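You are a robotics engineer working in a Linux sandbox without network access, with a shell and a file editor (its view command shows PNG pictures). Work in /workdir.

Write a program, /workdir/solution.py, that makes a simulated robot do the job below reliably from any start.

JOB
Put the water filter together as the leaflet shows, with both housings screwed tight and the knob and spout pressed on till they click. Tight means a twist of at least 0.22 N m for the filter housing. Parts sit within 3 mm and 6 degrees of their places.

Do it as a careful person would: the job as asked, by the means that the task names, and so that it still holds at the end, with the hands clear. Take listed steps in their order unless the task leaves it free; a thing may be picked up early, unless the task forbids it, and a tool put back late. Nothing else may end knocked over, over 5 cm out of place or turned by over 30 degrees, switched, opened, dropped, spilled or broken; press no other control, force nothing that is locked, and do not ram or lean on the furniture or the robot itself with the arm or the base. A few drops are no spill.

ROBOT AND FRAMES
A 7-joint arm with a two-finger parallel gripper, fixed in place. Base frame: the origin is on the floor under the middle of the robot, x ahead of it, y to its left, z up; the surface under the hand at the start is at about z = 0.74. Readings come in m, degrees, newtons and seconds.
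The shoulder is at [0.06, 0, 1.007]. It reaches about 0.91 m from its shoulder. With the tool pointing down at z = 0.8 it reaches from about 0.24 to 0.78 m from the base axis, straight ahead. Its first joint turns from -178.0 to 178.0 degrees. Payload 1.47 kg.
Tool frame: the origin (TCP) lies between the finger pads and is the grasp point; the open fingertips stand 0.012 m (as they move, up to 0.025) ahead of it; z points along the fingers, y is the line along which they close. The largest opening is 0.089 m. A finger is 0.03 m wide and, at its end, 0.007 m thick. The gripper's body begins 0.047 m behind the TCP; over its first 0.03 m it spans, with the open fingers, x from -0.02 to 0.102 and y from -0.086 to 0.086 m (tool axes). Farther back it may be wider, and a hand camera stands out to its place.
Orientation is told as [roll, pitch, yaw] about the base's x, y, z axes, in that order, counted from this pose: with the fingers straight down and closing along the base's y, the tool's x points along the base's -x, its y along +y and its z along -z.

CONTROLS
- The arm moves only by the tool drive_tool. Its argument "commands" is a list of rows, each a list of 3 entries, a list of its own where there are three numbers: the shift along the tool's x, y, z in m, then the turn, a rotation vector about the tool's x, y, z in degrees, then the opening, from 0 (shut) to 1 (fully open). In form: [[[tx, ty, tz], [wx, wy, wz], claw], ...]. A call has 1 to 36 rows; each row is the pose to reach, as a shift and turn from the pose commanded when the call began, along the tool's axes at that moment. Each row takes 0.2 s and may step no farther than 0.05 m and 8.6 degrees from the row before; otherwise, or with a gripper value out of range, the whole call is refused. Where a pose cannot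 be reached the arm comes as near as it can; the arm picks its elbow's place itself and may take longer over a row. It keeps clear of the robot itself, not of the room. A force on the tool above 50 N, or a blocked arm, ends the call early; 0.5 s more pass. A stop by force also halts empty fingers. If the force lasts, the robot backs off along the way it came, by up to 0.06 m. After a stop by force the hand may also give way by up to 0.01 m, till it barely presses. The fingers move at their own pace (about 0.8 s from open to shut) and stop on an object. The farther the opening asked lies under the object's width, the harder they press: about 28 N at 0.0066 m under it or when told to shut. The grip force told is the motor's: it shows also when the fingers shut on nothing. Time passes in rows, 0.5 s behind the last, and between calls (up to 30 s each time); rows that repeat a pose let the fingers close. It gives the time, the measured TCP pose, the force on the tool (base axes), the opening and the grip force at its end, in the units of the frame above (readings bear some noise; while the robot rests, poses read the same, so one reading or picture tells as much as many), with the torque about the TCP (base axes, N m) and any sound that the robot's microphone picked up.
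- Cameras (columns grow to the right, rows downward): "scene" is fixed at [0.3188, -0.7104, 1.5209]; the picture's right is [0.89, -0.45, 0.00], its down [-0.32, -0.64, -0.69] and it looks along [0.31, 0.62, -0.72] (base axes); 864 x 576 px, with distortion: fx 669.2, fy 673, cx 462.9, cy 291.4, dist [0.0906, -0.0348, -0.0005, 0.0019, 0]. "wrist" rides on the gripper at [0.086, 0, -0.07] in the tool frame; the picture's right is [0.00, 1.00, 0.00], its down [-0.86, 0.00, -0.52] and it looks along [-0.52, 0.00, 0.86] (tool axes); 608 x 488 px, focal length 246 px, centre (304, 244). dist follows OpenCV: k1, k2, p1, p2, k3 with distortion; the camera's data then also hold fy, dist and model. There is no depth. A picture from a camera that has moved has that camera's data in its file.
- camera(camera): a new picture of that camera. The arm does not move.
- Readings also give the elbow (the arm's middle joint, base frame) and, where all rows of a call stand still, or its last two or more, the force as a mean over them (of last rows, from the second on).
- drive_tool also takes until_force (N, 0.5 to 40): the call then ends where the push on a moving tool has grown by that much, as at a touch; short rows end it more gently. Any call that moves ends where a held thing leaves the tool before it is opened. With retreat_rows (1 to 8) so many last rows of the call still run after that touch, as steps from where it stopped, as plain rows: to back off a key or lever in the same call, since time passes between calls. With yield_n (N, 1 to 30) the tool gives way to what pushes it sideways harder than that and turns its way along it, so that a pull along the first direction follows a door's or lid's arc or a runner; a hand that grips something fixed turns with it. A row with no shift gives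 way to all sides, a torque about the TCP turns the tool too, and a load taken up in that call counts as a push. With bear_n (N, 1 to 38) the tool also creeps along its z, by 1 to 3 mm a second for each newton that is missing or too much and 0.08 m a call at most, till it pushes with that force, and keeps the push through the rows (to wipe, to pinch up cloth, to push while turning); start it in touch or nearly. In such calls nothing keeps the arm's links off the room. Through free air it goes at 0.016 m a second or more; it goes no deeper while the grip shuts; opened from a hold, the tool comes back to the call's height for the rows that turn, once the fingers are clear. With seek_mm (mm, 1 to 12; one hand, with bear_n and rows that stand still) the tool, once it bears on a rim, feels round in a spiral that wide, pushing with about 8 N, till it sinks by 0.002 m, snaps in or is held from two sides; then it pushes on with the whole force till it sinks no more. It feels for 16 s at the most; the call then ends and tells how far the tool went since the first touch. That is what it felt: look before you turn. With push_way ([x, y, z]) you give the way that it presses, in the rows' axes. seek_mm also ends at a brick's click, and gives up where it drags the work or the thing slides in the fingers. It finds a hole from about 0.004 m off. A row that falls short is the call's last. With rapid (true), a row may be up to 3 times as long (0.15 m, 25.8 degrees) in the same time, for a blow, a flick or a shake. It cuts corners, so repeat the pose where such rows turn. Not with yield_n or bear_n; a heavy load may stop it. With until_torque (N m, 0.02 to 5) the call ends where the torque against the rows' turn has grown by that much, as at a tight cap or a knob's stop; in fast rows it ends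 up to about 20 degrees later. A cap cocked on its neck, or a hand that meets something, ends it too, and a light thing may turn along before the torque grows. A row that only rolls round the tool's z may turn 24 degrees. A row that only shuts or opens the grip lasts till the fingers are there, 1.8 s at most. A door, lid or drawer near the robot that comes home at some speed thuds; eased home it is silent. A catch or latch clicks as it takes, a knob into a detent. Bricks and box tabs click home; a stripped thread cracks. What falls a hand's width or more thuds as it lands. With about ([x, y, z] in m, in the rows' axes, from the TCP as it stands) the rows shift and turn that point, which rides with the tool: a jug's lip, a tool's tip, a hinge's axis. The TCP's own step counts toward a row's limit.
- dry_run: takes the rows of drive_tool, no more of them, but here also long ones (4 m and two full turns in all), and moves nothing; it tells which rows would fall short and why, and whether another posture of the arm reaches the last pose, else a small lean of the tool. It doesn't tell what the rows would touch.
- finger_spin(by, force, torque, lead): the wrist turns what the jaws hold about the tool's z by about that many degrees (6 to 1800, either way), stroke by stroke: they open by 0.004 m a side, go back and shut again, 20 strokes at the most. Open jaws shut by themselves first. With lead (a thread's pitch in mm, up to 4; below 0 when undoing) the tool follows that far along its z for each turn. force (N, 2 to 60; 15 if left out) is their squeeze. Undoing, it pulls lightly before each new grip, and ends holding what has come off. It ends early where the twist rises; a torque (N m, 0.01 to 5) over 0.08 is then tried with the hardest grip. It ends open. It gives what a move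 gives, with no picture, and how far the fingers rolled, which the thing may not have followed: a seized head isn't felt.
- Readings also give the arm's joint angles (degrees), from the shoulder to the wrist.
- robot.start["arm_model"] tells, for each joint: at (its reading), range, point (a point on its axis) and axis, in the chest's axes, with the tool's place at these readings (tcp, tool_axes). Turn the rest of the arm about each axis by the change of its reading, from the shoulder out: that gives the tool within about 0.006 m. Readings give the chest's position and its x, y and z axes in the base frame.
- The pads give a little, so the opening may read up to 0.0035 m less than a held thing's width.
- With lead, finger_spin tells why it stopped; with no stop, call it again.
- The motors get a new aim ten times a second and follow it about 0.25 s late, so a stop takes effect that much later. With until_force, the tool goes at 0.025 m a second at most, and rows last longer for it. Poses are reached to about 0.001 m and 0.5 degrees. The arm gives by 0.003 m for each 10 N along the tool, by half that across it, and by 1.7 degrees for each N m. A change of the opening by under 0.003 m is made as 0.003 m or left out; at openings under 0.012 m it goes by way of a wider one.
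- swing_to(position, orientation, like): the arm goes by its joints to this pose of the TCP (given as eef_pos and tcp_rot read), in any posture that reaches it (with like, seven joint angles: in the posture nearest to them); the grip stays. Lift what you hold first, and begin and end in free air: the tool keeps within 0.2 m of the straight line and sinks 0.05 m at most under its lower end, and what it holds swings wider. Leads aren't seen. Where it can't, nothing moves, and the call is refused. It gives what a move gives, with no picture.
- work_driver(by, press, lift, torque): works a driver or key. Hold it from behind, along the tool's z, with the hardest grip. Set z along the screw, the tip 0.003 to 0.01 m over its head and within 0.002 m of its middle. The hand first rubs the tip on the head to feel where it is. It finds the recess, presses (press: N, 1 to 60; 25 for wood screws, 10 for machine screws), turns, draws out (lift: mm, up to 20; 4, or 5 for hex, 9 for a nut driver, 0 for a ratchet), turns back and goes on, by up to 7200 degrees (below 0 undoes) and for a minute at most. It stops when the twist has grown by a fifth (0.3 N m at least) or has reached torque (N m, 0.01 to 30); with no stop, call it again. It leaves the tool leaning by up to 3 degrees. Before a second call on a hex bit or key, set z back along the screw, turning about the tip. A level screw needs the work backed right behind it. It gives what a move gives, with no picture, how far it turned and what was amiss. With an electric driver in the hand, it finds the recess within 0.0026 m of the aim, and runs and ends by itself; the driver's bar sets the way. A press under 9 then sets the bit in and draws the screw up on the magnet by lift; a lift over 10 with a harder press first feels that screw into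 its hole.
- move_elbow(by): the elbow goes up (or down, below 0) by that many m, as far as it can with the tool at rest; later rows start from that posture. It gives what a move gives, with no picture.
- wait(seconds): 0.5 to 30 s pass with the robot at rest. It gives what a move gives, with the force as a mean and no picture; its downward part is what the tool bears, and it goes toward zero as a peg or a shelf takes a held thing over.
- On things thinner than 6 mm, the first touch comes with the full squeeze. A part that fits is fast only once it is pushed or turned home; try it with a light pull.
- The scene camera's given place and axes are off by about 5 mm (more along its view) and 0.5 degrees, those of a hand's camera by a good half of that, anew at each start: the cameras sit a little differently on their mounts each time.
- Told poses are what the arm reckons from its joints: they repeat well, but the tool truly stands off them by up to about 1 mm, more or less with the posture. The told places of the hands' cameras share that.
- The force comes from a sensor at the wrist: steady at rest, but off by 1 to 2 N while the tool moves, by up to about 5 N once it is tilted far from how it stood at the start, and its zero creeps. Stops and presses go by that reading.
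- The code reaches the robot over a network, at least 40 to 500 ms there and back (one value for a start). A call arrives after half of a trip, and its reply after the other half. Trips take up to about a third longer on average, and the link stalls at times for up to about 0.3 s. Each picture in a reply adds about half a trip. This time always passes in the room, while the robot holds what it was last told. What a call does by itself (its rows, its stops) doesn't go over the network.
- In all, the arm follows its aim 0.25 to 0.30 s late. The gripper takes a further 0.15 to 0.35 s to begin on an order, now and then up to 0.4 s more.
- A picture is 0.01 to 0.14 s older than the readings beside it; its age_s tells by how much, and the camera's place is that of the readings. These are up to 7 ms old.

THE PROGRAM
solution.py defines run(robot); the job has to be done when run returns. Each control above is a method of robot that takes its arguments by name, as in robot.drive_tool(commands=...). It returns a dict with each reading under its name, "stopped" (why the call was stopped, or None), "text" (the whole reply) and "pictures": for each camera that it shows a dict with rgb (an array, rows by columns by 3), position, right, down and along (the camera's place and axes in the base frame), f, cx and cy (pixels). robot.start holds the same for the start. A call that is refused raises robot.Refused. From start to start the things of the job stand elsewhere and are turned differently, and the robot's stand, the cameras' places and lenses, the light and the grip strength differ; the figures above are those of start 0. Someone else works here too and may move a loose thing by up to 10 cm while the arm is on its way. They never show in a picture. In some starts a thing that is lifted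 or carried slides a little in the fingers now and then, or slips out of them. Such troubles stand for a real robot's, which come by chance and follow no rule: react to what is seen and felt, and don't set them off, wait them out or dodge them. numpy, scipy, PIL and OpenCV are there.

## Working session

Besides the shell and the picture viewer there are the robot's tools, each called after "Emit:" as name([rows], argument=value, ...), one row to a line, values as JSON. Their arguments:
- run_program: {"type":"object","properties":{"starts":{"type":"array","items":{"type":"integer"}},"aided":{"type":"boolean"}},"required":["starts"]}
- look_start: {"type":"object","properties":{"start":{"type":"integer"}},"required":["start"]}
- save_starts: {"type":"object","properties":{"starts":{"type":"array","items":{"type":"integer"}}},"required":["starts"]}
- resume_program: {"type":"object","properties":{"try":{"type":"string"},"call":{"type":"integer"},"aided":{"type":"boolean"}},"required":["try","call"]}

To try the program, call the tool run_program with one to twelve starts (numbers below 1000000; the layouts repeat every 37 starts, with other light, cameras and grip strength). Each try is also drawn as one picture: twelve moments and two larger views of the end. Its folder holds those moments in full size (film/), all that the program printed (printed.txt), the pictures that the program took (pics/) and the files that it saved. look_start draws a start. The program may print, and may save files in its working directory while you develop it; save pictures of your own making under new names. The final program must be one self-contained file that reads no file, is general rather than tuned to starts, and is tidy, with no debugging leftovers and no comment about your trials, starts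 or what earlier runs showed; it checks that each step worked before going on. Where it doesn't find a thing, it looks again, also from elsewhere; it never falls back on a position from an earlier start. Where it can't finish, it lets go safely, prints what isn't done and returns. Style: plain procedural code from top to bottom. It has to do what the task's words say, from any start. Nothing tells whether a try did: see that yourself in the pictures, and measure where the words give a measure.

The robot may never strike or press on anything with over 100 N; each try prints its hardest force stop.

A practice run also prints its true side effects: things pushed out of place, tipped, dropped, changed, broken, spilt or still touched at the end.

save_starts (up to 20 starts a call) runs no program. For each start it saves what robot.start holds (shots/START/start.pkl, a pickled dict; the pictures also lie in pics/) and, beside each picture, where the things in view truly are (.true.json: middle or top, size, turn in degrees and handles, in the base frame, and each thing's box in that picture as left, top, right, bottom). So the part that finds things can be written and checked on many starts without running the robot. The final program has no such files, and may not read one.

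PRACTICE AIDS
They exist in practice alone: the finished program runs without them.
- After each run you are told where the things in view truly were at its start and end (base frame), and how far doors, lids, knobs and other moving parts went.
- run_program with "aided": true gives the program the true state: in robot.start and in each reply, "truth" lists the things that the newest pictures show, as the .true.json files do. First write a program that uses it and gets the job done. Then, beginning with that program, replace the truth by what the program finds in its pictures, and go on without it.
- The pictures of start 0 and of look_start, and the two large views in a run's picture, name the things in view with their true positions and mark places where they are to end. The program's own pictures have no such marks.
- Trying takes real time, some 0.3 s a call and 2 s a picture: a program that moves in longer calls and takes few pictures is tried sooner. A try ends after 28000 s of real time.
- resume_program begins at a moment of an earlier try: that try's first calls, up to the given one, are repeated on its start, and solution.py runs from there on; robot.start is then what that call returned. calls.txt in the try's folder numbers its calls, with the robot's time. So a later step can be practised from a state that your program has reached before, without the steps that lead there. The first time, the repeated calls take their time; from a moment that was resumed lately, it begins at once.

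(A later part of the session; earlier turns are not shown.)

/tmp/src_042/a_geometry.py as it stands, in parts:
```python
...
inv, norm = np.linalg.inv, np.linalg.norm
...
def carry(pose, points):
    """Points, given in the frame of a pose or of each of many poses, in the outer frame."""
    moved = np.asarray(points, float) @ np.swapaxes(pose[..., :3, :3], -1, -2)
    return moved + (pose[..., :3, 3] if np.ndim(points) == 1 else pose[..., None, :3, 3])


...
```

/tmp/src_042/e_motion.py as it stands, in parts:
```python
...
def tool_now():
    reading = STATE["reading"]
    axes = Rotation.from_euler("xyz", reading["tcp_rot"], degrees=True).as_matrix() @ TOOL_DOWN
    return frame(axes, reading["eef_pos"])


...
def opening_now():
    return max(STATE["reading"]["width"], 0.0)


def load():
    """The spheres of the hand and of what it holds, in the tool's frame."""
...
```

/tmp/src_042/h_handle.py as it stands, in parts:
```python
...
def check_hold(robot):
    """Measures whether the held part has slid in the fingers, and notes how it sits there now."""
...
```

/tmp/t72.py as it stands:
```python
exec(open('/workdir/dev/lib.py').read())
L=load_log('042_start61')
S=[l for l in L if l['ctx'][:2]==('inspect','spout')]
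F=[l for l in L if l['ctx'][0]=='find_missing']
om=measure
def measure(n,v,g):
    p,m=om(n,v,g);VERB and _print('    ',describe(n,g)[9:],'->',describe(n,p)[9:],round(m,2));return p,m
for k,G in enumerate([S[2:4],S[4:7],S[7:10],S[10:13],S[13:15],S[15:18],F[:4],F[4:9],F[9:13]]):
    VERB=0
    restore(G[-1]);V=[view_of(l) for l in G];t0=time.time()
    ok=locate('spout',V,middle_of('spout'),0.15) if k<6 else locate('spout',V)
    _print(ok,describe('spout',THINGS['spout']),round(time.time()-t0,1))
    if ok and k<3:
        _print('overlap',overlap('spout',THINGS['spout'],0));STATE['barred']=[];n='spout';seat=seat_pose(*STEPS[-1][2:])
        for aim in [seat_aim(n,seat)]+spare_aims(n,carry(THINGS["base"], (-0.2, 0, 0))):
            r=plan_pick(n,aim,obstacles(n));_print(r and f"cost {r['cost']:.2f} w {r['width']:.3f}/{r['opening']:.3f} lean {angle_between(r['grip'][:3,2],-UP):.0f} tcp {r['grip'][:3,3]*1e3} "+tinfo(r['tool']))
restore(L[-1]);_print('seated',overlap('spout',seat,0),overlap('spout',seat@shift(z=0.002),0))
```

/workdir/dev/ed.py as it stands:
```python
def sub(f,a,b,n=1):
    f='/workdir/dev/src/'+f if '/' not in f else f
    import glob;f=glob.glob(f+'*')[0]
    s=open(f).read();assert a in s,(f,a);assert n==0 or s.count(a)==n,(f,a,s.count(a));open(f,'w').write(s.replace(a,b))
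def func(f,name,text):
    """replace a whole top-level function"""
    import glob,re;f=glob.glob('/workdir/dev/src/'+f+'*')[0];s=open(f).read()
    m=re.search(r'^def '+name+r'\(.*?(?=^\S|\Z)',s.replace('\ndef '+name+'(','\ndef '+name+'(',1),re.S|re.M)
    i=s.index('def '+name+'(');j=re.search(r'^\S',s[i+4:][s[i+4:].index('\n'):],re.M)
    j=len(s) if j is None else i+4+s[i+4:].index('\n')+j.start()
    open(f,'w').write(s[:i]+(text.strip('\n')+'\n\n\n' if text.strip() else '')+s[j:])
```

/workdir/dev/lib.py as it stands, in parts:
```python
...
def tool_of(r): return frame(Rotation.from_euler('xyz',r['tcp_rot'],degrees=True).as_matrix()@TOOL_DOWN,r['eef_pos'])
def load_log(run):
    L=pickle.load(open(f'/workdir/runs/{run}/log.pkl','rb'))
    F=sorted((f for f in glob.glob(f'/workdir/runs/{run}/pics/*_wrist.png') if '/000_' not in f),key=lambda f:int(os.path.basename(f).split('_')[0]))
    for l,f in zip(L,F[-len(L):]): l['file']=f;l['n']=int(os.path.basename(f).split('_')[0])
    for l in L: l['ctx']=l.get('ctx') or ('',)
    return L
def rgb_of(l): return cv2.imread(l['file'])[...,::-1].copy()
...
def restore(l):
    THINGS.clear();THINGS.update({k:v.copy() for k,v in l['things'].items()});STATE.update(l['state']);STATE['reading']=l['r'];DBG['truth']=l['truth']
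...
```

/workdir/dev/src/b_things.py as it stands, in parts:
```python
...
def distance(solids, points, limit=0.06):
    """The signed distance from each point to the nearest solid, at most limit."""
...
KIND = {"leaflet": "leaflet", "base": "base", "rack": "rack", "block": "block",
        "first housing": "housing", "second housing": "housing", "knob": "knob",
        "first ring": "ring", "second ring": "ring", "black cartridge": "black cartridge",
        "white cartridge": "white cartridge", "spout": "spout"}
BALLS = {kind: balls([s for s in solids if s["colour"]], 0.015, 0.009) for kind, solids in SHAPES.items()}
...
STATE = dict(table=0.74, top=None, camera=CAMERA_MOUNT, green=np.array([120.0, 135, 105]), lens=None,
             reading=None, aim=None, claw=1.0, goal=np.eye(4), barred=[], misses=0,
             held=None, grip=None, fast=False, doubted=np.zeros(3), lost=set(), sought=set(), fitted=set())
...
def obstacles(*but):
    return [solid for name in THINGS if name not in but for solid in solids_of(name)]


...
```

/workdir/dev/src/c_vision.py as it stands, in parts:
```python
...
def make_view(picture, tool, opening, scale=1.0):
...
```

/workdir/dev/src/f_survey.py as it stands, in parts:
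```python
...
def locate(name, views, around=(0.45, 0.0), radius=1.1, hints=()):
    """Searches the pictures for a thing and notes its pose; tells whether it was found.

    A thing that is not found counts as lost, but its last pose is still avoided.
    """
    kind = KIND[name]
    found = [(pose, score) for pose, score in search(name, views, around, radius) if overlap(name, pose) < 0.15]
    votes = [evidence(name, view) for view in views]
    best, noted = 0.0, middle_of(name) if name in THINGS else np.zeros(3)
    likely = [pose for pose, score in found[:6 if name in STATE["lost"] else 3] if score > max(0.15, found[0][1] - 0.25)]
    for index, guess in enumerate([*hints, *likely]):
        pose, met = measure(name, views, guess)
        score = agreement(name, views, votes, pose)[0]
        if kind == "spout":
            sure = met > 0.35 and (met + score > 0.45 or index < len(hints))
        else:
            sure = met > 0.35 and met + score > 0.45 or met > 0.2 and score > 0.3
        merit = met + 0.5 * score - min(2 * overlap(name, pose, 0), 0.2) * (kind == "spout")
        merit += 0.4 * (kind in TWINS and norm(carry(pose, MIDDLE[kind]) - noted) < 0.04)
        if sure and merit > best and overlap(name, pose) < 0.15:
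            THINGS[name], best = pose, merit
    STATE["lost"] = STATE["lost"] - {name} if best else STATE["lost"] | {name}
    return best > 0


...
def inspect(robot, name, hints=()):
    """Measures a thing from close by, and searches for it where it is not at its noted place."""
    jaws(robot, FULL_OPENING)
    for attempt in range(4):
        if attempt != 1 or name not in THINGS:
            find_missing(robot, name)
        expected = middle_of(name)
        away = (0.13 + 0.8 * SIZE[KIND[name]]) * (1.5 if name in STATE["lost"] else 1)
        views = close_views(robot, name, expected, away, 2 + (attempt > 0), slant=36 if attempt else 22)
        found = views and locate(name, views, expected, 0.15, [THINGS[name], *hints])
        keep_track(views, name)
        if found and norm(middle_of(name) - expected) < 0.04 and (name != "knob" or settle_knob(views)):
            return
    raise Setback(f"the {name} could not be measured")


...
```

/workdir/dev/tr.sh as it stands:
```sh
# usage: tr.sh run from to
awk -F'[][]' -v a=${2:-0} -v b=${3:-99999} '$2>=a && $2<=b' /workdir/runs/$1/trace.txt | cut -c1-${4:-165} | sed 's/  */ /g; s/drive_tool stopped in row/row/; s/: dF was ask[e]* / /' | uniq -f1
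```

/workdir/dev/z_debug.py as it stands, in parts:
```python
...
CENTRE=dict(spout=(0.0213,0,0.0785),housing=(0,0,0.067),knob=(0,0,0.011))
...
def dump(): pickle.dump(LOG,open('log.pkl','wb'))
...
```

```bash
cd /workdir; python3 - <<'EOF'
exec(open('dev/ed.py').read())
func('f_','overlap','''
def overlap(name, pose, depth=0.004, but=()):
    """The share of a thing that would, at this pose, be that deep inside other things."""
    solids = [solid for solid in obstacles(name, *but, *STATE["lost"]) if solid["colour"] not in (None, "metal")]
    return (distance(solids, carry(pose, BALLS[KIND[name]][:, :3])) < -depth).mean()
''')
sub('f_','min(2 * overlap(name, pose, 0), 0.2)','min(2 * overlap(name, pose, 0, ["base"]), 0.2)')
sub('f_',"locate(name, views, expected, 0.15, [","locate(name, views, expected, 0.15 if attempt < 3 else 0.3, [")
EOF
python3 /tmp/t72.py | grep -E "^True|^False" | cut -c1-80 | head -6; bash dev/tr.sh 042_start60 460 1020 170 | grep -v "row [0-9]*:* *[a-z]* *z=\|corrective" | head -30;  bash dev/tr.sh 042_start60 490 540 170 | grep row | awk '{printf "%s ",$4}'
```

```text
True spout at [ 0.6314 -0.0206  0.7694] tilt 72.5 err [1.1 1.5 2.8] true tilt 72
True spout at [ 0.6315 -0.0222  0.7729] tilt 71.9 err [ 1.1 -0.   6.1] true tilt
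True spout at [ 0.631  -0.0212  0.7695] tilt 71.3 err [0.7 0.8 3.4] true tilt 72
True spout at [ 0.6313 -0.0224  0.7714] tilt 72.0 err [ 1.  -0.2  4.7] true tilt
True spout at [ 0.6316 -0.0228  0.7752] tilt 71.4 err [ 1.1 -0.6  8.1] true tilt
True spout at [ 0.6312 -0.0215  0.772 ] tilt 72.7 err [0.8 0.6 5.3] true tilt 72
[466] inspect 1s knob at [0.5176 0.4307 0.7764] tilt 0.0 err [-0.4 -2.3 -1.6] true tilt 0 yaw 124.0
[466] is_at True [0.4 0.1 0. ] 
[466] ===== knob True t=927
[477] inspect 3s spout at [0.3978 0.3172 0.75 ] tilt 93.6 err [-0.6 -1.4 -1.3] true tilt 94 yaw -151.0
[477] plan spout seat=True 1s cost 2.07 w 0.028/0.044 lean 60 tcp [ 0. 19.8549 45.0709] tilt 34 yz 0.00 xz -0.55 spare 0.288
[489] picked met 0.47 w 0.028 dz 0.2
[491] hold met 0.50/0.64 w 0.028 d [-3.4 0.3 4.4 0. 0. 0. ] TAKEN [-3.4 0.3 4.4 0. 0. 0. ] err [ 3.7 -1.7 -3. ] true tilt 94 yaw -151.0
[491] place seat=True 1s tilt 60 yz -0.00 xz 0.87 spare 0.141
[496] hold met 0.43/0.53 w 0.028 d [-3.4 0.1 -1.8 0. -0. 0. ] err [ 1.2 2.5 -2.9] true tilt 1 yaw -78.0
[620] lowered False [-0.4 0. 40. ] F [-0.5, 0.8, -1.5]
[620] !! the spout does not go in, and is taken anew
[620] place seat=False 1s tilt 34 yz -0.00 xz -0.55 spare 0.325
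[627] hold met 0.51/0.60 w 0.028 d [ 6.1 0.2 -1.4 -0. 0. -0. ] err [ 3.9 -0.7 -0.8] true tilt 96 yaw -131.0
[632] lowered True [-0.6 0.2 -1.9] F [-0.8, 0.6, -0.9]
[644] inspect 3s spout at [0.2735 0.3803 0.75 ] tilt 93.6 err [-0.8 -1.4 -1.3] true tilt 94 yaw -127.0
[644] plan spout seat=True 1s cost 2.08 w 0.028/0.044 lean 60 tcp [ 0. 19.8549 45.0709] tilt 34 yz 0.00 xz -0.55 spare 0.325
[655] picked met 0.38 w 0.028 dz 0.2
[657] hold met 0.51/0.56 w 0.028 d [-5.5 0. 1. 0. -0. 0. ] err [-2.3 -1.7 -1.9] true tilt 94 yaw -125.0
[657] place seat=True 1s tilt 60 yz -0.00 xz 0.87 spare 0.139
[663] hold met 0.53/0.54 w 0.028 d [-5.5 0.2 1.2 0. -0. 0. ] err [0.9 1.1 4.6] true tilt 1 yaw -78.0
[786] lowered False [-0.3 0. 39.2] F [-0.9, 0.3, -1.3]
[786] !! the spout does not go in, and is taken anew
[786] place seat=False 1s tilt 34 yz 0.00 xz -0.55 spare 0.322
[793] hold met 0.39/0.58 w 0.028 d [-3.6 0.2 5.2 -0. 0. -0. ] TAKEN [-3.6 0.2 5.2 -0. 0. -0. ] err [ 3.4 -0.7 -2.4] true tilt 96 yaw -129.0
[793] place seat=False 0s tilt 34 yz 0.00 xz -0.55 spare 0.326
[796] hold met 0.58/0.58 w 0.028 d [ 0. 0.1 0. -0. 0. -0. ] err [ 3.4 -0.3 -2.3] true tilt 96 yaw -129.0
[801] lowered True [-0.2 0.7 -3.2] F [-0.7, -0.3, -0.8]
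[812] inspect 2s spout at [0.2744 0.3809 0.7488] tilt 91.1 err [-0.9 -0.9 -2.1] true tilt 94 yaw -127.0
[812] plan spout seat=True 1s cost 2.35 w 0.009/0.025 lean 90 tcp [ 0. 17.7568 72.2 ] tilt 5 yz 0.09 xz -0.02 spare 0.283
[822] picked met 0.48 w 0.0088 dz 0.4
z=0.8157 z=0.8155 z=0.8155 z=0.8158 z=0.8154 z=0.8158 z=0.8158 z=0.8155 z=0.8157 z=0.8153 z=0.8154 
```

```bash
cd /workdir; cat > /tmp/t74.py <<'EOF'
exec(open('/workdir/dev/lib.py').read())
D=[]
for run in sorted(os.listdir('runs')):
    if run[:3] not in('030','031','037','041','042') or not os.path.exists(f'runs/{run}/log.pkl'): continue
    L=load_log(run);seq=None
    for a,b in zip(L,L[1:]):
        if b['ctx'][0]=='check_hold' and b['state']['held'] and b['state']['held'][0] in('spout','knob'):
            if a['ctx'][0]=='pick': seq=[];D.append((run,seq))
            if seq is not None and len(seq)<2 and b['truth'] and b['r']['width']>0.005: seq.append(b)
        else: seq=None
pickle.dump(D,open('/tmp/holds.pkl','wb'))
EOF
python3 /tmp/t74.py; cat > /tmp/t75.py <<'EOF'
exec(open('/workdir/dev/lib.py').read())
D=pickle.load(open('/tmp/holds.pkl','rb'))
def err(l,n,h):
    t=[t for t in l['truth'] if n in t['name']]
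    if not t: return None
    T=tool_of(l['r']);return (carry(h,CENTRE[n])-carry(inv(T),t[0]['centre']))*1e3
def evaluate(kind,verbose=False):
    E=[]
    for run,seq in D:
        if len(seq)<2 or seq[0]['state']['held'][0]!=kind: continue
        h0=h=seq[0]['state']['held'][1];row=[]
        for l in seq:
            restore(l);STATE['held']=(kind,h);rgb=rgb_of(l)
            globals()['look']=lambda robot,scale=1.0:make_view(dict(l['pic'],rgb=rgb),tool_now(),opening_now(),scale)
            check_hold(None);h=STATE['held'][1]
        e0,e1=err(l,kind,h0),err(l,kind,h)
        if e0 is None: continue
        T=tool_now()[:3,:3];E.append((norm((T@e0)[:2]),norm((T@e1)[:2])))
        if verbose and (norm(e0)>2.7 or norm(e0-e1)>2): _print(run[2:],round(l['r']['width'],3),e0.round(1),e1.round(1))
    E=np.array(E);_print(kind,len(E),'level err nominal',np.percentile(E[:,0],[50,80,90,100]).round(1),'measured',np.percentile(E[:,1],[50,80,90,100]).round(1))
if __name__=='__main__': evaluate('spout',1);evaluate('knob',1)
EOF
python3 /tmp/t75.py | sed 's/  */ /g'
```

```text
0_start19 0.009 [-2.4 1. -3.3] [ 0.7 1.1 -3.9]
1_start26 0.028 [-4.9 -0.8 -2.7] [-2.4 -0.8 0.7]
1_start27 0.028 [-2.7 -0.8 0.4] [-2.7 -0.8 0.4]
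1_start33 0.009 [ 2.2 -0.4 0.1] [ 4.1 -0.4 -5.5]
7_start55 0.028 [ 0.6 1.3 -0.4] [-2.2 1.3 1.3]
1_start54 0.009 [ 0.7 -1.3 3.8] [ 0.6 -1.2 1.3]
1_start75 0.028 [0.3 0.6 0.1] [ 2.2 0.6 -1.3]
2_start53 0.028 [ 4. -0.2 -2.8] [ 4. -0.2 -2.8]
2_start60 0.028 [ 1.9 1.5 -1.2] [-1.5 1.8 3.3]
2_start60 0.028 [ 4.4 1.1 -1.6] [ 4.4 1.1 -1.6]
2_start60 0.028 [-0.8 1.5 -2.2] [ 0. 1.5 -0.8]
spout 59 level err nominal [1.1 1.6 1.9 4. ] measured [1.2 1.7 2.2 4.7]
7_start38 0.03 [-0.9 2.4 1.9] [-0.9 2.4 1.9]
2_start60 0.03 [ 1.4 1.3 -0.4] [-0.3 1.3 2. ]
knob 44 level err nominal [0.5 1.2 1.7 2.6] measured [0.5 1. 1.4 2.6]
```

```bash
cd /workdir; wc -l dev/src/*.py; ls; ls runs 2>/dev/null | tail -5; cat dev/build.sh
```

```text
  170 dev/src/a_geometry.py
  186 dev/src/b_things.py
  227 dev/src/c_vision.py
  132 dev/src/d_fit.py
  331 dev/src/e_motion.py
  136 dev/src/f_survey.py
  205 dev/src/g_plan.py
  186 dev/src/h_handle.py
  235 dev/src/i_job.py
 1808 total
dev
pics
runs
shots
solution.py
start0
042_start61
042_start62
042_start63
042_start64
042_start69
cd /workdir; cat dev/src/[a-y]_*.py dev/z_debug.py $1 > solution.py; python3 -c "import solution" && echo built
```

```bash
cd /workdir; cat dev/src/a_*.py dev/src/b_*.py dev/src/c_*.py
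```

```text
"""Assembles the water filter: rings, cartridges, housings, knob and spout, in the leaflet's order.

Every thing is found with the wrist camera, every move is checked against a model of the table,
and every step is confirmed by a picture, a force or a sound before the next one begins.
Lengths are in metres and poses are 4 x 4 matrices in the base frame, unless said otherwise.
"""
import warnings

import cv2
import numpy as np
from scipy.ndimage import map_coordinates
from scipy.spatial.transform import Rotation

warnings.filterwarnings("ignore", message="Gimbal lock")
inv, norm = np.linalg.inv, np.linalg.norm
X, Y, Z = 0, 1, 2
MM = 0.001
UP = np.array([0.0, 0.0, 1.0])
RANDOM = np.random.default_rng(0)


# ---------------------------------------------------------------- poses

def rotation(axis, angle):
    """Rotation matrices about a coordinate axis; the angles are in radians."""
    angle = np.asarray(angle, float)
    i, j = (axis + 1) % 3, (axis + 2) % 3
    matrix = np.zeros(angle.shape + (3, 3))
    matrix[..., axis, axis] = 1
    matrix[..., i, i] = matrix[..., j, j] = np.cos(angle)
    matrix[..., j, i] = np.sin(angle)
    matrix[..., i, j] = -matrix[..., j, i]
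    return matrix


def frame(axes=np.eye(3), place=(0, 0, 0)):
    axes, place = np.asarray(axes, float), np.asarray(place, float)
    pose = np.zeros(np.broadcast_shapes(axes.shape[:-2], place.shape[:-1]) + (4, 4))
    pose[..., :3, :3], pose[..., :3, 3], pose[..., 3, 3] = axes, place, 1
    return pose


def shift(x=0.0, y=0.0, z=0.0):
    return frame(place=np.stack(np.broadcast_arrays(x, y, z), -1))


def turn(axis, degrees):
    return frame(rotation(axis, np.radians(degrees)))


def nudge(step, pivot):
    """The motion that shifts by step[:3] and turns by the rotation vector step[3:] about pivot."""
    step = np.asarray(step, float)
    axes = Rotation.from_rotvec(step[..., 3:]).as_matrix()
    return frame(axes, pivot + step[..., :3] - axes @ pivot)


def difference(pose, other, pivot):
    """The step for which nudge(step, pivot) takes other to pose."""
    motion = pose @ inv(other)
    return np.r_[carry(motion, pivot) - pivot, Rotation.from_matrix(motion[:3, :3]).as_rotvec()]


def carry(pose, points):
    """Points, given in the frame of a pose or of each of many poses, in the outer frame."""
    moved = np.asarray(points, float) @ np.swapaxes(pose[..., :3, :3], -1, -2)
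    return moved + (pose[..., :3, 3] if np.ndim(points) == 1 else pose[..., None, :3, 3])


def gap_between(pose, other, point=np.zeros(3)):
    """How far apart two poses are, as the shift of a point of theirs in mm and the turn in degrees."""
    step = difference(pose, other, carry(other, point))
    return norm(step[:3]) / MM, np.degrees(norm(step[3:]))


def unit(vector):
    return vector / (norm(vector, axis=-1, keepdims=True) + 1e-12)


def angle_between(a, b):
    return np.degrees(np.arccos(np.clip(np.sum(unit(a) * unit(b), -1), -1, 1)))


def heading(vector):
    return np.degrees(np.arctan2(vector[..., 1], vector[..., 0]))


def wrap(degrees):
    return (degrees + 180) % 360 - 180


def batches(items, size):
    return np.array_split(items, len(items) // size + 1)


def along(direction, place=(0, 0, 0)):
    """A pose whose z lies along direction and whose x is level."""
    z = unit(np.asarray(direction, float))
    x = unit(np.cross(UP, z)) if abs(z[2]) < 0.9999 else np.array([1.0, 0, 0])
    return frame(np.c_[x, np.cross(z, x), z], place)


# ---------------------------------------------------------------- the arm

SHOULDER = np.array([0.06, 0.0, 1.007])
UPPER_ARM = np.array([0.0525, 0.0, 0.293])
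FOREARM = np.array([-0.0775, 0.0, 0.3425])
WRIST_TO_TOOL = np.array([-0.076, 0.0, 0.2468])
# The part of each joint's range that is used: it keeps the elbow up and the arm in front of its stand.
JOINT_RANGE = np.radians([[-110, 110], [-45, 79], [-92, 92], [3, 153], [-169, 169], [-89, 172], [-169, 169]])
STRETCH = 0.647
JOINT_STIFFNESS = np.array([1500, 1500, 1000, 1000, 1000, 800, 800.0])
TOOL_DOWN = np.diag([-1.0, 1.0, -1.0])


def arm_chain(joints):
    """The elbow, the wrist and the tool pose for joint angles in radians."""
    q = np.moveaxis(joints, -1, 0)
    axes = rotation(Z, q[0]) @ rotation(Y, q[1]) @ rotation(Z, q[2])
    elbow = SHOULDER + axes @ UPPER_ARM
    axes = axes @ rotation(Y, q[3])
    wrist = elbow + axes @ FOREARM
    axes = axes @ rotation(Z, q[4]) @ rotation(Y, q[5])
    return elbow, wrist, frame(axes @ rotation(Z, q[6] + np.pi), wrist + axes @ WRIST_TO_TOOL)


def spare_reach(tool):
    """How much farther the arm could stretch with the tool at these poses."""
    out = tool[..., :3, 3] - WRIST_TO_TOOL[2] * tool[..., :3, 2] - SHOULDER
    lengthwise = np.sum(out * tool[..., :3, 2], -1)
    across = np.sqrt(np.maximum(np.sum(out * out, -1) - lengthwise ** 2, 0))
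    return STRETCH - np.hypot(lengthwise, across + WRIST_TO_TOOL[0])


def postures(tool):
    """All joint angles that reach a tool pose, for every second degree of the last joint."""
    q7 = np.radians(np.arange(-168, 169, 2.0))
    hand = tool[:3, :3] @ rotation(Z, -q7 - np.pi)
    wrist = tool[:3, 3] - hand @ WRIST_TO_TOOL - SHOULDER
    reach, a, b = norm(wrist, axis=-1), norm(UPPER_ARM), norm(FOREARM)
    q4 = np.arccos(np.clip((reach ** 2 - a * a - b * b) / (2 * a * b), -1, 1))
    q4 += np.arctan2(UPPER_ARM[0], UPPER_ARM[2]) - np.arctan2(FOREARM[0], FOREARM[2])
    in_forearm = rotation(Y, -q4) @ UPPER_ARM + FOREARM
    in_hand = np.einsum("nji,nj->ni", hand, wrist)
    sine = -in_hand[:, 1] / in_forearm[:, 0]
    possible = (reach < STRETCH) & (np.abs(sine) < 1)
    first = np.arcsin(np.clip(sine, -1, 1))
    found = []
    for q5 in (first, np.pi - first):
        q6 = np.arctan2(in_forearm[:, 0] * np.cos(q5), in_forearm[:, 2]) - np.arctan2(in_hand[:, 0], in_hand[:, 2])
        upper = hand @ rotation(Y, -q6) @ rotation(Z, -q5) @ rotation(Y, -q4)
        q1, q3 = np.arctan2(upper[:, 1, 2], upper[:, 0, 2]), np.arctan2(upper[:, 2, 1], -upper[:, 2, 0])
        q2 = np.arccos(np.clip(upper[:, 2, 2], -1, 1))
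        for shoulder in ((q1, q2, q3), (q1 + np.pi, -q2, q3 + np.pi)):
            q = (np.stack(shoulder + (q4, q5, q6, q7), -1) + np.pi) % (2 * np.pi) - np.pi
            found.append(q[possible & ((q > JOINT_RANGE[:, 0]) & (q < JOINT_RANGE[:, 1])).all(1)])
    return np.concatenate(found)


def compliance(joints):
    """How far the tool gives way (shift, turn) under a force and a torque at the TCP."""
    tool = arm_chain(joints)[2]
    moved = arm_chain(joints + 1e-6 * np.eye(7))[2]
    jacobian = np.array([difference(pose, tool, tool[:3, 3]) for pose in moved]).T / 1e-6
    give = jacobian @ np.diag(1 / JOINT_STIFFNESS) @ jacobian.T
    give[:3, :3] += tool[:3, :3] @ np.diag([0.15 * MM, 0.15 * MM, 0.3 * MM]) @ tool[:3, :3].T
    give[3:, 3:] += 0.02 * np.eye(3)
    return give


# ---------------------------------------------------------------- shapes (given in mm)

def box(middle, size, colour, tip=np.eye(4)):
    return dict(pose=shift(*np.multiply(middle, MM)) @ tip, half=np.multiply(size, MM / 2), bore=None, colour=colour)


def rod(start, end, radius, colour, bore=0.0):
    start, end = np.multiply(start, MM), np.multiply(end, MM)
    half = np.array([radius * MM, radius * MM, norm(end - start) / 2])
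    return dict(pose=along(end - start, (start + end) / 2), half=half, bore=bore * MM, colour=colour)


def post(x, y, low, high, radius, colour, bore=0.0):
    return rod((x, y, low), (x, y, high), radius, colour, bore)


OUTER_BOSS, INNER_BOSS, SPOUT_HOLE, STEM = (0, 92), (0, 4), (18, -66), (-18, -110)
BASE_TOP = 28
HOOK = [(0, 0, 50), (0, 0, 127), (3.2, 0, 139), (12, 0, 147.7), (24, 0, 150.9),
        (37.5, 0, 150.9), (44.5, 0, 149), (49.6, 0, 144), (51.5, 0, 137), (51.5, 0, 120)]
SHAPES = {
    "base": [box((0, 0, 13.65), (99.3, 279.1, 27.3), "white"),
             post(*OUTER_BOSS, 28, 40.5, 22, "white"), post(*OUTER_BOSS, 40.5, 62, 7, "white"),
             post(*INNER_BOSS, 28, 40.5, 22, "white"), post(*INNER_BOSS, 40.5, 62, 7, "white"),
             post(*SPOUT_HOLE, 27.3, 27.6, 6.6, "hole"), post(*STEM, 28, 42, 3, "metal"),
             box((0, 0, 2), (24, 320, 4), None)],
    "leaflet": [box((75, 0, 129), (297, 420, 3), "paper", turn(Y, -60)), box((95, 0, 2), (185, 420, 4), None)],
    "rack": [box((0, 0, 1.5), (59, 170, 3), "wood"),
             box((13, 0, 7.5), (7.5, 130, 9), "wood"), box((-13, 0, 7.5), (7.5, 130, 9), "wood")],
    "block": [box((0, 0, 12), (40, 40, 24), "wood")],
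    "ring": [post(0, 0, 0, 4, 28, "red", bore=22.35)],
    "white cartridge": [post(0, 0, 0, 95, 19, "white", bore=7.5)],
    "black cartridge": [post(0, 0, 0, 95, 19, "black", bore=7.5)],
    "housing": [post(0, 0, 0, 14, 28, "deep blue", bore=22.5), post(0, 0, 14, 110, 27, "blue", bore=22.5),
                post(0, 0, 110, 114, 28, "deep blue"), post(0, 0, 114, 134, 16.2, "deep blue")],
    "knob": [post(0, 0, 0, 20, 14.9, "teal")],
    "spout": [post(0, 0, 0, 15.5, 5.8, "black"), post(0, 0, 15.5, 50, 13.3, "metal")]
             + [rod(a, b, 4.2, "metal") for a, b in zip(HOOK, HOOK[1:])],
}
CAMERA_MOUNT = frame(np.c_[[0, 1, 0], [-0.8557, 0, -0.5174], [-0.5174, 0, 0.8557]], (0.086, 0, -0.07))
FULL_OPENING = 0.0889
BACK_OF_HAND = [box((0, 0, -113), (72, 100, 74), None), box((-45, 0, -95), (26, 34, 36), None),
                box((93, 0, -80), (32, 28, 32), None), rod((37, 0, -118), (88, 0, -85), 8, None),
                post(0, 0, -200, -150, 42, None), box((0, 0, -170), (36, 130, 36), None)]


def fingertip(opening):
    """How far the fingertips stand ahead of the TCP."""
    return 0.012 + 0.055 * (np.sqrt(1 - ((opening / 2 - 0.009) / 0.055) ** 2) - 0.7644)


def hand_shape(opening):
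    inner, tip = opening / MM / 2, fingertip(opening) / MM
    swung = np.arcsin((FULL_OPENING / MM / 2 - 9) / 55) - np.arcsin((inner - 9) / 55)
    knuckle = np.array([0, 35, -91]) + rotation(X, swung) @ [0, 42, 23]
    solids = [box((0, 0, -62), (50, 96, 30), None)]
    for side in (1, -1):
        solids += [box((0, side * (inner + 3.5), tip - 20), (30, 7, 40), None),
                   box((0, side * (inner + 9.5), tip - 24), (16, 6.5, 34), None),
                   box((0, side * (inner + 11), tip - 47), (27, 19, 15), None),
                   rod((0, side * (inner + 16), tip - 50), knuckle * [1, side, 1], 10, None),
                   rod((0, side * 35, -91), knuckle * [1, side, 1], 10, None),
                   rod((0, side * (inner + 9), tip - 50), (0, side * 20, -62), 11, None)]
    return solids


def place(solids, pose):
    return [dict(solid, pose=pose @ solid["pose"]) for solid in solids]


def balls(solids, grain, spacing):
    """Spheres that line the solids from within, as rows of x, y, z and radius."""
    rows = []
    for solid in solids:
        half, bore = solid["half"], solid["bore"]
        radius = min(half.min(), grain, (half[0] - bore) / 2 if bore else 1)
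        pitch = max(2 * radius, spacing)
        steps = [np.linspace(radius - h, h - radius, int(np.ceil(2 * (h - radius) / pitch - 1e-6)) + 1) for h in half]
        if bore is None:
            points = np.stack(np.meshgrid(*steps), -1).reshape(-1, 3)
        else:
            count = max(int(np.ceil(2 * np.pi * (half[0] - radius) / pitch)), 1)
            circle = rotation(Z, np.arange(count) * 2 * np.pi / count) @ [half[0] - radius, 0, 0]
            points = (circle[:, None] + steps[2][:, None] * UP).reshape(-1, 3)
        rows.append(np.c_[carry(solid["pose"], points), np.full(len(points), radius)])
    return np.vstack(rows)


def hand_balls(opening):
    corners = [(x, side * (opening / 2 + y), fingertip(opening), 0)
               for x in (-0.015, 0.015) for y in (0, 0.007) for side in (1, -1)]
    return np.vstack([balls(hand_shape(opening) + BACK_OF_HAND, 0.018, 0.011), corners])


def distance(solids, points, limit=0.06):
    """The signed distance from each point to the nearest solid, at most limit."""
    flat = np.asarray(points, np.float32).reshape(-1, 3)
    nearest = np.full(len(flat), limit, np.float32)
    x, y, z = np.ascontiguousarray(flat.T)
    for solid in solids:
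        axes, middle, half = solid["pose"][:3, :3], solid["pose"][:3, 3], solid["half"]
        low, high = middle - np.abs(axes) @ half - limit, middle + np.abs(axes) @ half + limit
        near = np.flatnonzero((z < high[2]) & (x > low[0]) & (x < high[0]) & (y > low[1]) & (y < high[1]))
        if len(near):
            a, b, c = np.abs(axes.T @ (flat[near] - middle).T)
            if solid["bore"] is None:
                gaps = np.array([a - half[0], b - half[1], c - half[2]])
            else:
                radial = np.hypot(a, b)
                gaps = np.array([np.maximum(radial - half[0], (solid["bore"] or -1) - radial), c - half[2]])
            signed = norm(np.maximum(gaps, 0), axis=0) + np.minimum(gaps.max(0), 0)
            nearest[near] = np.minimum(nearest[near], signed)
    return nearest.reshape(np.shape(points)[:-1])


# ---------------------------------------------------------------- what is known of the table

KIND = {"leaflet": "leaflet", "base": "base", "rack": "rack", "block": "block",
        "first housing": "housing", "second housing": "housing", "knob": "knob",
        "first ring": "ring", "second ring": "ring", "black cartridge": "black cartridge",
        "white cartridge": "white cartridge", "spout": "spout"}
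BALLS = {kind: balls([s for s in solids if s["colour"]], 0.015, 0.009) for kind, solids in SHAPES.items()}
MIDDLE = {kind: (b[:, :3].min(0) + b[:, :3].max(0)) / 2 for kind, b in BALLS.items()}
THINGS = {}
STATE = dict(table=0.74, top=None, camera=CAMERA_MOUNT, green=np.array([120.0, 135, 105]), lens=None,
             reading=None, aim=None, claw=1.0, goal=np.eye(4), barred=[], misses=0,
             held=None, grip=None, fast=False, doubted=np.zeros(3), lost=set(), sought=set(), fitted=set())


def seat_pose(spot, height):
    """A pose on the base, in mm from its top; a spout's hook points to the base's front there."""
    return THINGS["base"] @ shift(*np.multiply(spot + (BASE_TOP + height,), MM)) @ turn(Z, 180)


def middle_of(name):
    return carry(THINGS[name], MIDDLE[KIND[name]])


def points_of(name):
    return carry(THINGS[name], BALLS[KIND[name]][:, :3])


def solids_of(name):
    return place(SHAPES[KIND[name]], THINGS[name])


def obstacles(*but):
    return [solid for name in THINGS if name not in but for solid in solids_of(name)]


def clearance(spheres, poses, solids, limit=0.03):
    """The least gap between the spheres, carried to each pose, and the solids or the table."""
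    least = []
    for some in batches(poses.reshape(-1, 4, 4), 100000 // len(spheres)):
        points = carry(some, spheres[:, :3])
        gaps = np.minimum(distance(solids, points, limit + spheres[:, 3].max()), points[..., 2] - STATE["table"])
        least.append((gaps - spheres[:, 3]).min(-1))
    return np.minimum(np.concatenate(least), limit).reshape(poses.shape[:-2])


def on_table(points):
    """How far inside the table's edge the points lie."""
    inside = np.inf
    for corner, following in zip(STATE["top"], np.roll(STATE["top"], -1, 0)):
        inside = np.minimum(inside, (points[..., :2] - corner) @ (unit(following - corner)[::-1] * [-1, 1]))
    return inside


def end_over_end(kind):
    return nudge([0, 0, 0, np.pi, 0, 0], MIDDLE[kind])


def rest_poses(kind, slope=0):
    """The ways a thing can rest on a level top, with its middle over the origin; with slope, one end is propped up."""
    tips = [] if slope else [np.eye(4)]
    if kind in ("white cartridge", "black cartridge", "housing", "knob"):
        tips.append(turn(X, 90 - slope))
    if kind == "spout":
        tips = [turn(X, 93.6 - slope), turn(X, 93.6 - slope) @ turn(Z, 180)]
    poses, spheres = [], balls([solid for solid in SHAPES[kind] if solid["colour"]], 0.002, 0.005)
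    for tip in tips:
        x, y, _ = carry(tip, MIDDLE[kind])
        poses.append(shift(-x, -y, (spheres[:, 3] - carry(tip, spheres[:, :3])[:, 2]).max()) @ tip)
    return poses


# ---------------------------------------------------------------- pictures

def ramp(value, low, high):
    return np.clip((value - low) / (high - low), 0, 1)


def colour_maps(rgb):
    """How well each pixel fits each colour, judged against the green of the table."""
    soft = cv2.GaussianBlur(rgb, (0, 0), 0.7)
    pixels = soft[:len(soft) * 4 // 5:3, ::3].reshape(-1, 3) + 1
    greenness = np.log(pixels[:, 1] ** 2 / (pixels[:, 0] * pixels[:, 2]))
    table = pixels[(greenness > 0.22) & (greenness < 0.6) & (pixels[:, 1] > 35) & (pixels[:, 1] > pixels[:, 2])]
    if len(table) > 0.1 * len(pixels):
        STATE["green"] = np.median(table, 0)
    logs = np.log(0.9 * soft / STATE["green"].astype(np.float32) + 0.1)
    red, blue, light = logs[..., 0] - logs[..., 1], logs[..., 2] - logs[..., 1], logs.mean(2)
    maps = {"blue": ramp(blue - red, 0.12, 0.24) * ramp(blue + 0.5 * red, 0.02, 0.1),
            "teal": ramp(-red - 0.7 * blue, 0.12, 0.28),
            "red": ramp(red, 0.42, 0.55),
            "black": ramp(-light, 0.45, 0.7) * ramp(-np.hypot(red, blue), -0.45, -0.3)}
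    maps["deep blue"] = maps["blue"] * ramp(blue, 0.3, 0.48)
    maps["wood"] = ramp(red - blue, 0.25, 0.38) * (1 - 0.5 * maps["red"])
    plain = ramp(-np.abs(red - blue), -0.22, -0.12)
    grey = ramp(red + blue, 0.1, 0.2) * plain
    maps["white"] = grey * ramp(light, -0.5, -0.25)
    maps["hole"] = ramp(-light, -0.1, 0.2)
    sparkle = ramp(np.abs(light - cv2.medianBlur(light, 5)), 0.06, 0.2)
    maps["metal"] = np.maximum.reduce([grey, maps["black"], plain * sparkle])
    maps["dull"] = 1 - maps["metal"]
    maps["green"] = ramp(-np.hypot(red, blue), -0.13, -0.07) * (1 - maps["black"])
    maps["paper"] = np.maximum(maps["white"], 0.5 - 0.5 * maps["green"])
    return {colour: fits.astype(np.float16) for colour, fits in maps.items()}


def make_view(picture, tool, opening, scale=1.0):
    rgb = cv2.resize(picture["rgb"], None, fx=scale, fy=scale, interpolation=cv2.INTER_AREA).astype(np.float32)
    centre = (np.array([picture["cx"], picture["cy"]]) + 0.5) * scale - 0.5
    maps = colour_maps(rgb)
    STATE["lens"] = dict(size=rgb.shape[:2], focal=picture["f"] * scale, centre=centre)
    return dict(STATE["lens"], maps=maps, tool=tool, opening=opening, hand=place(hand_shape(opening), tool),
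                image=cv2.GaussianBlur(rgb, (0, 0), 0.5) / STATE["green"].astype(np.float32))


def project(view, points):
    """The pixels of points; those behind the camera fall far outside the picture."""
    local = carry(inv(view["tool"] @ STATE["camera"]), points)
    return local[..., :2] / np.maximum(local[..., 2:], 0.002) * view["focal"] + view["centre"]


def sample(image, pixels):
    """The nearest pixel's value, and zero outside the picture."""
    column, row = np.moveaxis(np.rint(np.clip(pixels, -1, 9999)).astype(np.int32), -1, 0)
    inside = (column >= 0) & (row >= 0) & (column < image.shape[1]) & (row < image.shape[0])
    values = np.float32(image[row * inside, column * inside])
    values[~inside] = 0
    return values


def outline(view, solids, grow):
    """A mask of the pixels that the solids cover, grown by some pixels."""
    mask = np.zeros(view["size"], np.uint8)
    camera = view["tool"] @ STATE["camera"]
    for solid in solids:
        if solid["bore"] is None:
            rim = np.array([[1, 1, 0], [1, -1, 0], [-1, -1, 0], [-1, 1, 0]])
        else:
            rim = rotation(Z, np.arange(16) * np.pi / 8) @ [1, 0, 0]
        ends = [carry(solid["pose"], (rim + side * UP) * solid["half"]) for side in (1, -1)]
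        points = np.vstack([ends[0] + (ends[1] - ends[0]) * share for share in np.linspace(0, 1, 5)]
                           + [end + (np.roll(end, 1, 0) - end) * share for end in ends for share in (0.25, 0.5, 0.75)])
        points = points[(points - camera[:3, 3]) @ camera[:3, 2] > 0.008]
        if len(points) > 2:
            cv2.fillConvexPoly(mask, cv2.convexHull(np.rint(project(view, points)).astype(np.int32)), 1)
    return cv2.dilate(mask, np.ones((2 * grow + 1,) * 2, np.uint8)).astype(bool)


def hidden(solids, eye, points):
    """Whether a solid stands between the eye and each point."""
    rays = eye - points
    steps = np.r_[np.arange(0.002, 0.03, 0.003), np.arange(0.03, 0.2, 0.006)]
    lengths = np.minimum(steps, norm(rays, axis=-1)[..., None] - 0.035)
    probes = points[..., None, :] + lengths[..., None] * unit(rays)[..., None, :]
    return distance(solids, probes, 0.001).min(-1) < -0.0003


def share_shown(name, tools, opening):
    """How much of a thing the camera sees from each tool pose."""
    points = points_of(name)
    points = points[np.linspace(0, len(points) - 1, min(len(points), 14)).astype(int)]
    view = dict(STATE["lens"], tool=np.eye(4))
    free = sample(~outline(view, hand_shape(opening), 8), project(view, carry(inv(tools), points)))
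    eyes = (tools @ STATE["camera"])[:, None, :3, 3]
    return (free * ~hidden(obstacles(name), eyes, points[None].repeat(len(tools), 0))).mean(1)


def find_table(views):
    """The outline of the green top, counter-clockwise."""
    grid = np.stack(np.meshgrid(np.arange(-0.4, 1.3, 0.01), np.arange(-1.3, 1.3, 0.01), [STATE["table"]]), -1)[:, :, 0]
    green = np.max([sample(view["maps"]["green"] * ~outline(view, view["hand"], 25), project(view, grid))
                    for view in views], 0)
    green = cv2.morphologyEx((green > 0.6).astype(np.uint8), cv2.MORPH_OPEN, np.ones((5, 5), np.uint8))
    _, labels, stats, _ = cv2.connectedComponentsWithStats(green)
    points = grid[labels == 1 + np.argmax(stats[1:, cv2.CC_STAT_AREA])][:, :2]
    return cv2.convexHull(points.astype(np.float32))[:, 0].astype(float)


# ---------------------------------------------------------------- finding a thing by its colours

def marks_of(kind):
    """Points of a thing that have to show a colour, as (colour, points, weight); the main colour comes first."""
    spacing = dict(base=0.03, leaflet=0.07, rack=0.025, housing=0.022, spout=0.014, ring=0.005).get(kind, 0.016)
    solids = SHAPES[kind][:1] if kind in ("base", "leaflet", "rack") else SHAPES[kind]
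    groups = {}
    for solid in solids:
        groups.setdefault(solid["colour"], []).append(balls([solid], 0.002, spacing)[:, :3])
    marks = [(colour, np.vstack(parts), 0.15 if (kind, colour) == ("spout", "black") else 1.0)
             for colour, parts in groups.items()]
    if kind == "base":
        marks.append(("hole", np.array([SPOUT_HOLE + (BASE_TOP,)]) * MM, 0.15))
    if kind == "leaflet":
        beside = [carry(SHAPES[kind][0]["pose"], (x, y, 0)) for x in (-0.14, -0.1, -0.06) for y in (-0.222, 0.222)]
        marks.append(("green", np.array([(-0.012, y, 0) for y in np.linspace(-0.2, 0.2, 8)] + beside), 0.6))
    if kind == "spout":
        marks.append(("dull", np.array([(x, 0, z) for x in (-0.012, 0.013) for z in (0.07, 0.09, 0.11, 0.13)]), 0.6))
    return sorted(marks, key=lambda mark: -len(mark[1]))


MARKS = {kind: marks_of(kind) for kind in SHAPES}
SIZE = {kind: norm(BALLS[kind][:, :3] - MIDDLE[kind], axis=1).max() + 0.01 for kind in SHAPES}
LEVEL = ("base", "leaflet", "rack", "block")


def evidence(name, view, grow=0):
    """Per colour, a vote from -1 to 1 at each pixel, and how much each pixel can tell."""
    kind = KIND[name]
    colours = [colour for colour, _, _ in MARKS[kind]]
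    alike = {"paper", colours[0]} | ({"white", "black"} if kind == "spout" else set())
    others = [other for other in THINGS if other != name and other not in STATE["lost"]]
    blind = [solid for other in others if MARKS[KIND[other]][0][0] in alike for solid in solids_of(other)]
    seen = ~outline(view, view["hand"], 8) & ~outline(view, blind, 2)
    rows, columns = np.mgrid[:view["size"][0]:4, :view["size"][1]:4]
    camera = view["tool"] @ STATE["camera"]
    rays = np.dstack([(np.dstack([columns, rows]) - view["centre"]) / view["focal"], rows * 0 + 1]) @ camera[:3, :3].T
    ground = camera[:3, 3] + rays * (STATE["table"] - camera[2, 3]) / np.minimum(rays[..., 2:], -1e-6)
    if kind in ("leaflet", "base", "rack", "block", "spout", "white cartridge", "black cartridge"):
        seen &= cv2.resize((on_table(ground) > 0.01).astype(np.uint8), view["size"][::-1]) > 0
    against = np.where(outline(view, obstacles(name), 1), 0.3, 1).astype(np.float32) * seen
    votes = {}
    for colour in colours:
        fits = cv2.dilate(np.float32(view["maps"][colour]) * seen, np.ones((2 * grow + 1,) * 2, np.uint8)) * seen
        votes[colour] = np.float16(np.dstack([fits - (1 - fits) * against, fits + (1 - fits) * against]))
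    return votes


def agreement(name, views, votes, poses):
    """How well the pictures agree with each pose of a thing, from -1 to 1, and how much of it they show."""
    marks = MARKS[KIND[name]]
    sums = sum(sample(vote[colour], project(view, carry(poses, points))).mean(-2) * weight
               for colour, points, weight in marks for view, vote in zip(views, votes))
    sums /= sum(weight for _, _, weight in marks)
    return sums[..., 0] / (sums[..., 1] + 0.3), sums[..., 1]


def support(name, points):
    """The height of the level top under each point."""
    height = np.full(points.shape[:-1], STATE["table"])
    for other, half, top in (("rack", (0.02, 0.085), 0.012), ("base", (0.05, 0.14), BASE_TOP * MM)):
        if other in THINGS and KIND[name] not in LEVEL:
            height[(np.abs(carry(inv(THINGS[other]), points)[..., :2]) < half).all(-1)] += top
    return height


def guesses(name, views, votes, rest, propped, around, radius):
    """Poses of a resting thing, spread over the places where its main colour shows."""
    kind = KIND[name]
    steps = np.arange(-radius, radius, max(0.004, SIZE[kind] / 18))
    grid = np.stack(np.meshgrid(around[0] + steps, around[1] + steps, [STATE["table"]]), -1).reshape(-1, 3)
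    grid = grid[on_table(grid) > 0]
    anchor = dict(spout=(0, 0, 0.033), ring=(0.025, 0, 0.002), leaflet=(0.015, 0, 0.026)).get(kind, MIDDLE[kind])
    anchor = carry(rest, anchor)
    spots = np.c_[grid[:, :2], anchor[2] + (grid[:, 2] if propped else support(name, grid))]
    fits = sum(sample(vote[MARKS[kind][0][0]], project(view, spots))[:, 0] for view, vote in zip(views, votes))
    yaws = turn(Z, np.arange(0, 360, 6.0 if SIZE[kind] > 0.07 else 15.0))
    spot, yaw = np.divmod(RANDOM.permutation(np.sum(fits > 0.2) * len(yaws))[:30000], len(yaws))
    poses = frame(place=grid[fits > 0.2][spot]) @ yaws[yaw] @ shift(*-anchor[:2]) @ rest
    if not propped:
        poses[:, 2, 3] += support(name, carry(poses, MIDDLE[kind])) - STATE["table"]
    return poses


def climb(name, views, votes, pose):
    """The pose nearby that agrees best with the pictures; a part may also lean or lie higher."""
    kind = KIND[name]
    size, pivot = SIZE[kind], carry(pose, MIDDLE[kind])
    lean = 0.0 if kind in LEVEL else 0.6
    spread = np.array([1, 1, lean, lean / size, lean / size, 1 / size]) * max(0.005, size / 15)
    best = np.zeros(6)
    for _ in range(8):
        steps = spread * RANDOM.normal(size=(120, 6))
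        steps[::2, 2:5] *= 0.2
        steps += best
        score = agreement(name, views, votes, nudge(steps, pivot) @ pose)[0]
        score -= 0.1 * np.tanh((np.abs(steps[:, 2]) + norm(steps[:, 3:5], axis=1) * size) / 0.012)
        best = steps[np.argsort(-score)[:8]].mean(0)
        spread *= 0.75
    return nudge(best, pivot) @ pose, score.max()


def search(name, views, around=(0.45, 0.0), radius=1.1):
    """The poses of a thing that agree best with the pictures, as (pose, agreement), the best first."""
    kind = KIND[name]
    rough, votes = [evidence(name, view, 1) for view in views], [evidence(name, view) for view in views]
    found = []
    slopes = (0, 21, -17) if name in STATE["lost"] else (0,)
    for rest, slope in [(rest, slope) for slope in slopes for rest in rest_poses(kind, slope)]:
        poses = guesses(name, views, rough, rest, slope != 0, around, radius)
        if len(poses):
            scores = [agreement(name, views, rough, some)[0] for some in batches(poses, 2000)]
            poses = poses[np.argsort(-np.concatenate(scores))]
        ends = np.array([MIDDLE[kind], MIDDLE[kind] + (0, 0.1 * (kind == "base"), 0.05)])
        for _ in range(3):
            if len(poses):
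                found.append(climb(name, views, votes, poses[0]))
                poses = poses[norm(carry(poses, ends) - carry(poses[0], ends), axis=-1).max(1) > 0.03]
    return sorted(found, key=lambda item: -item[1])
```

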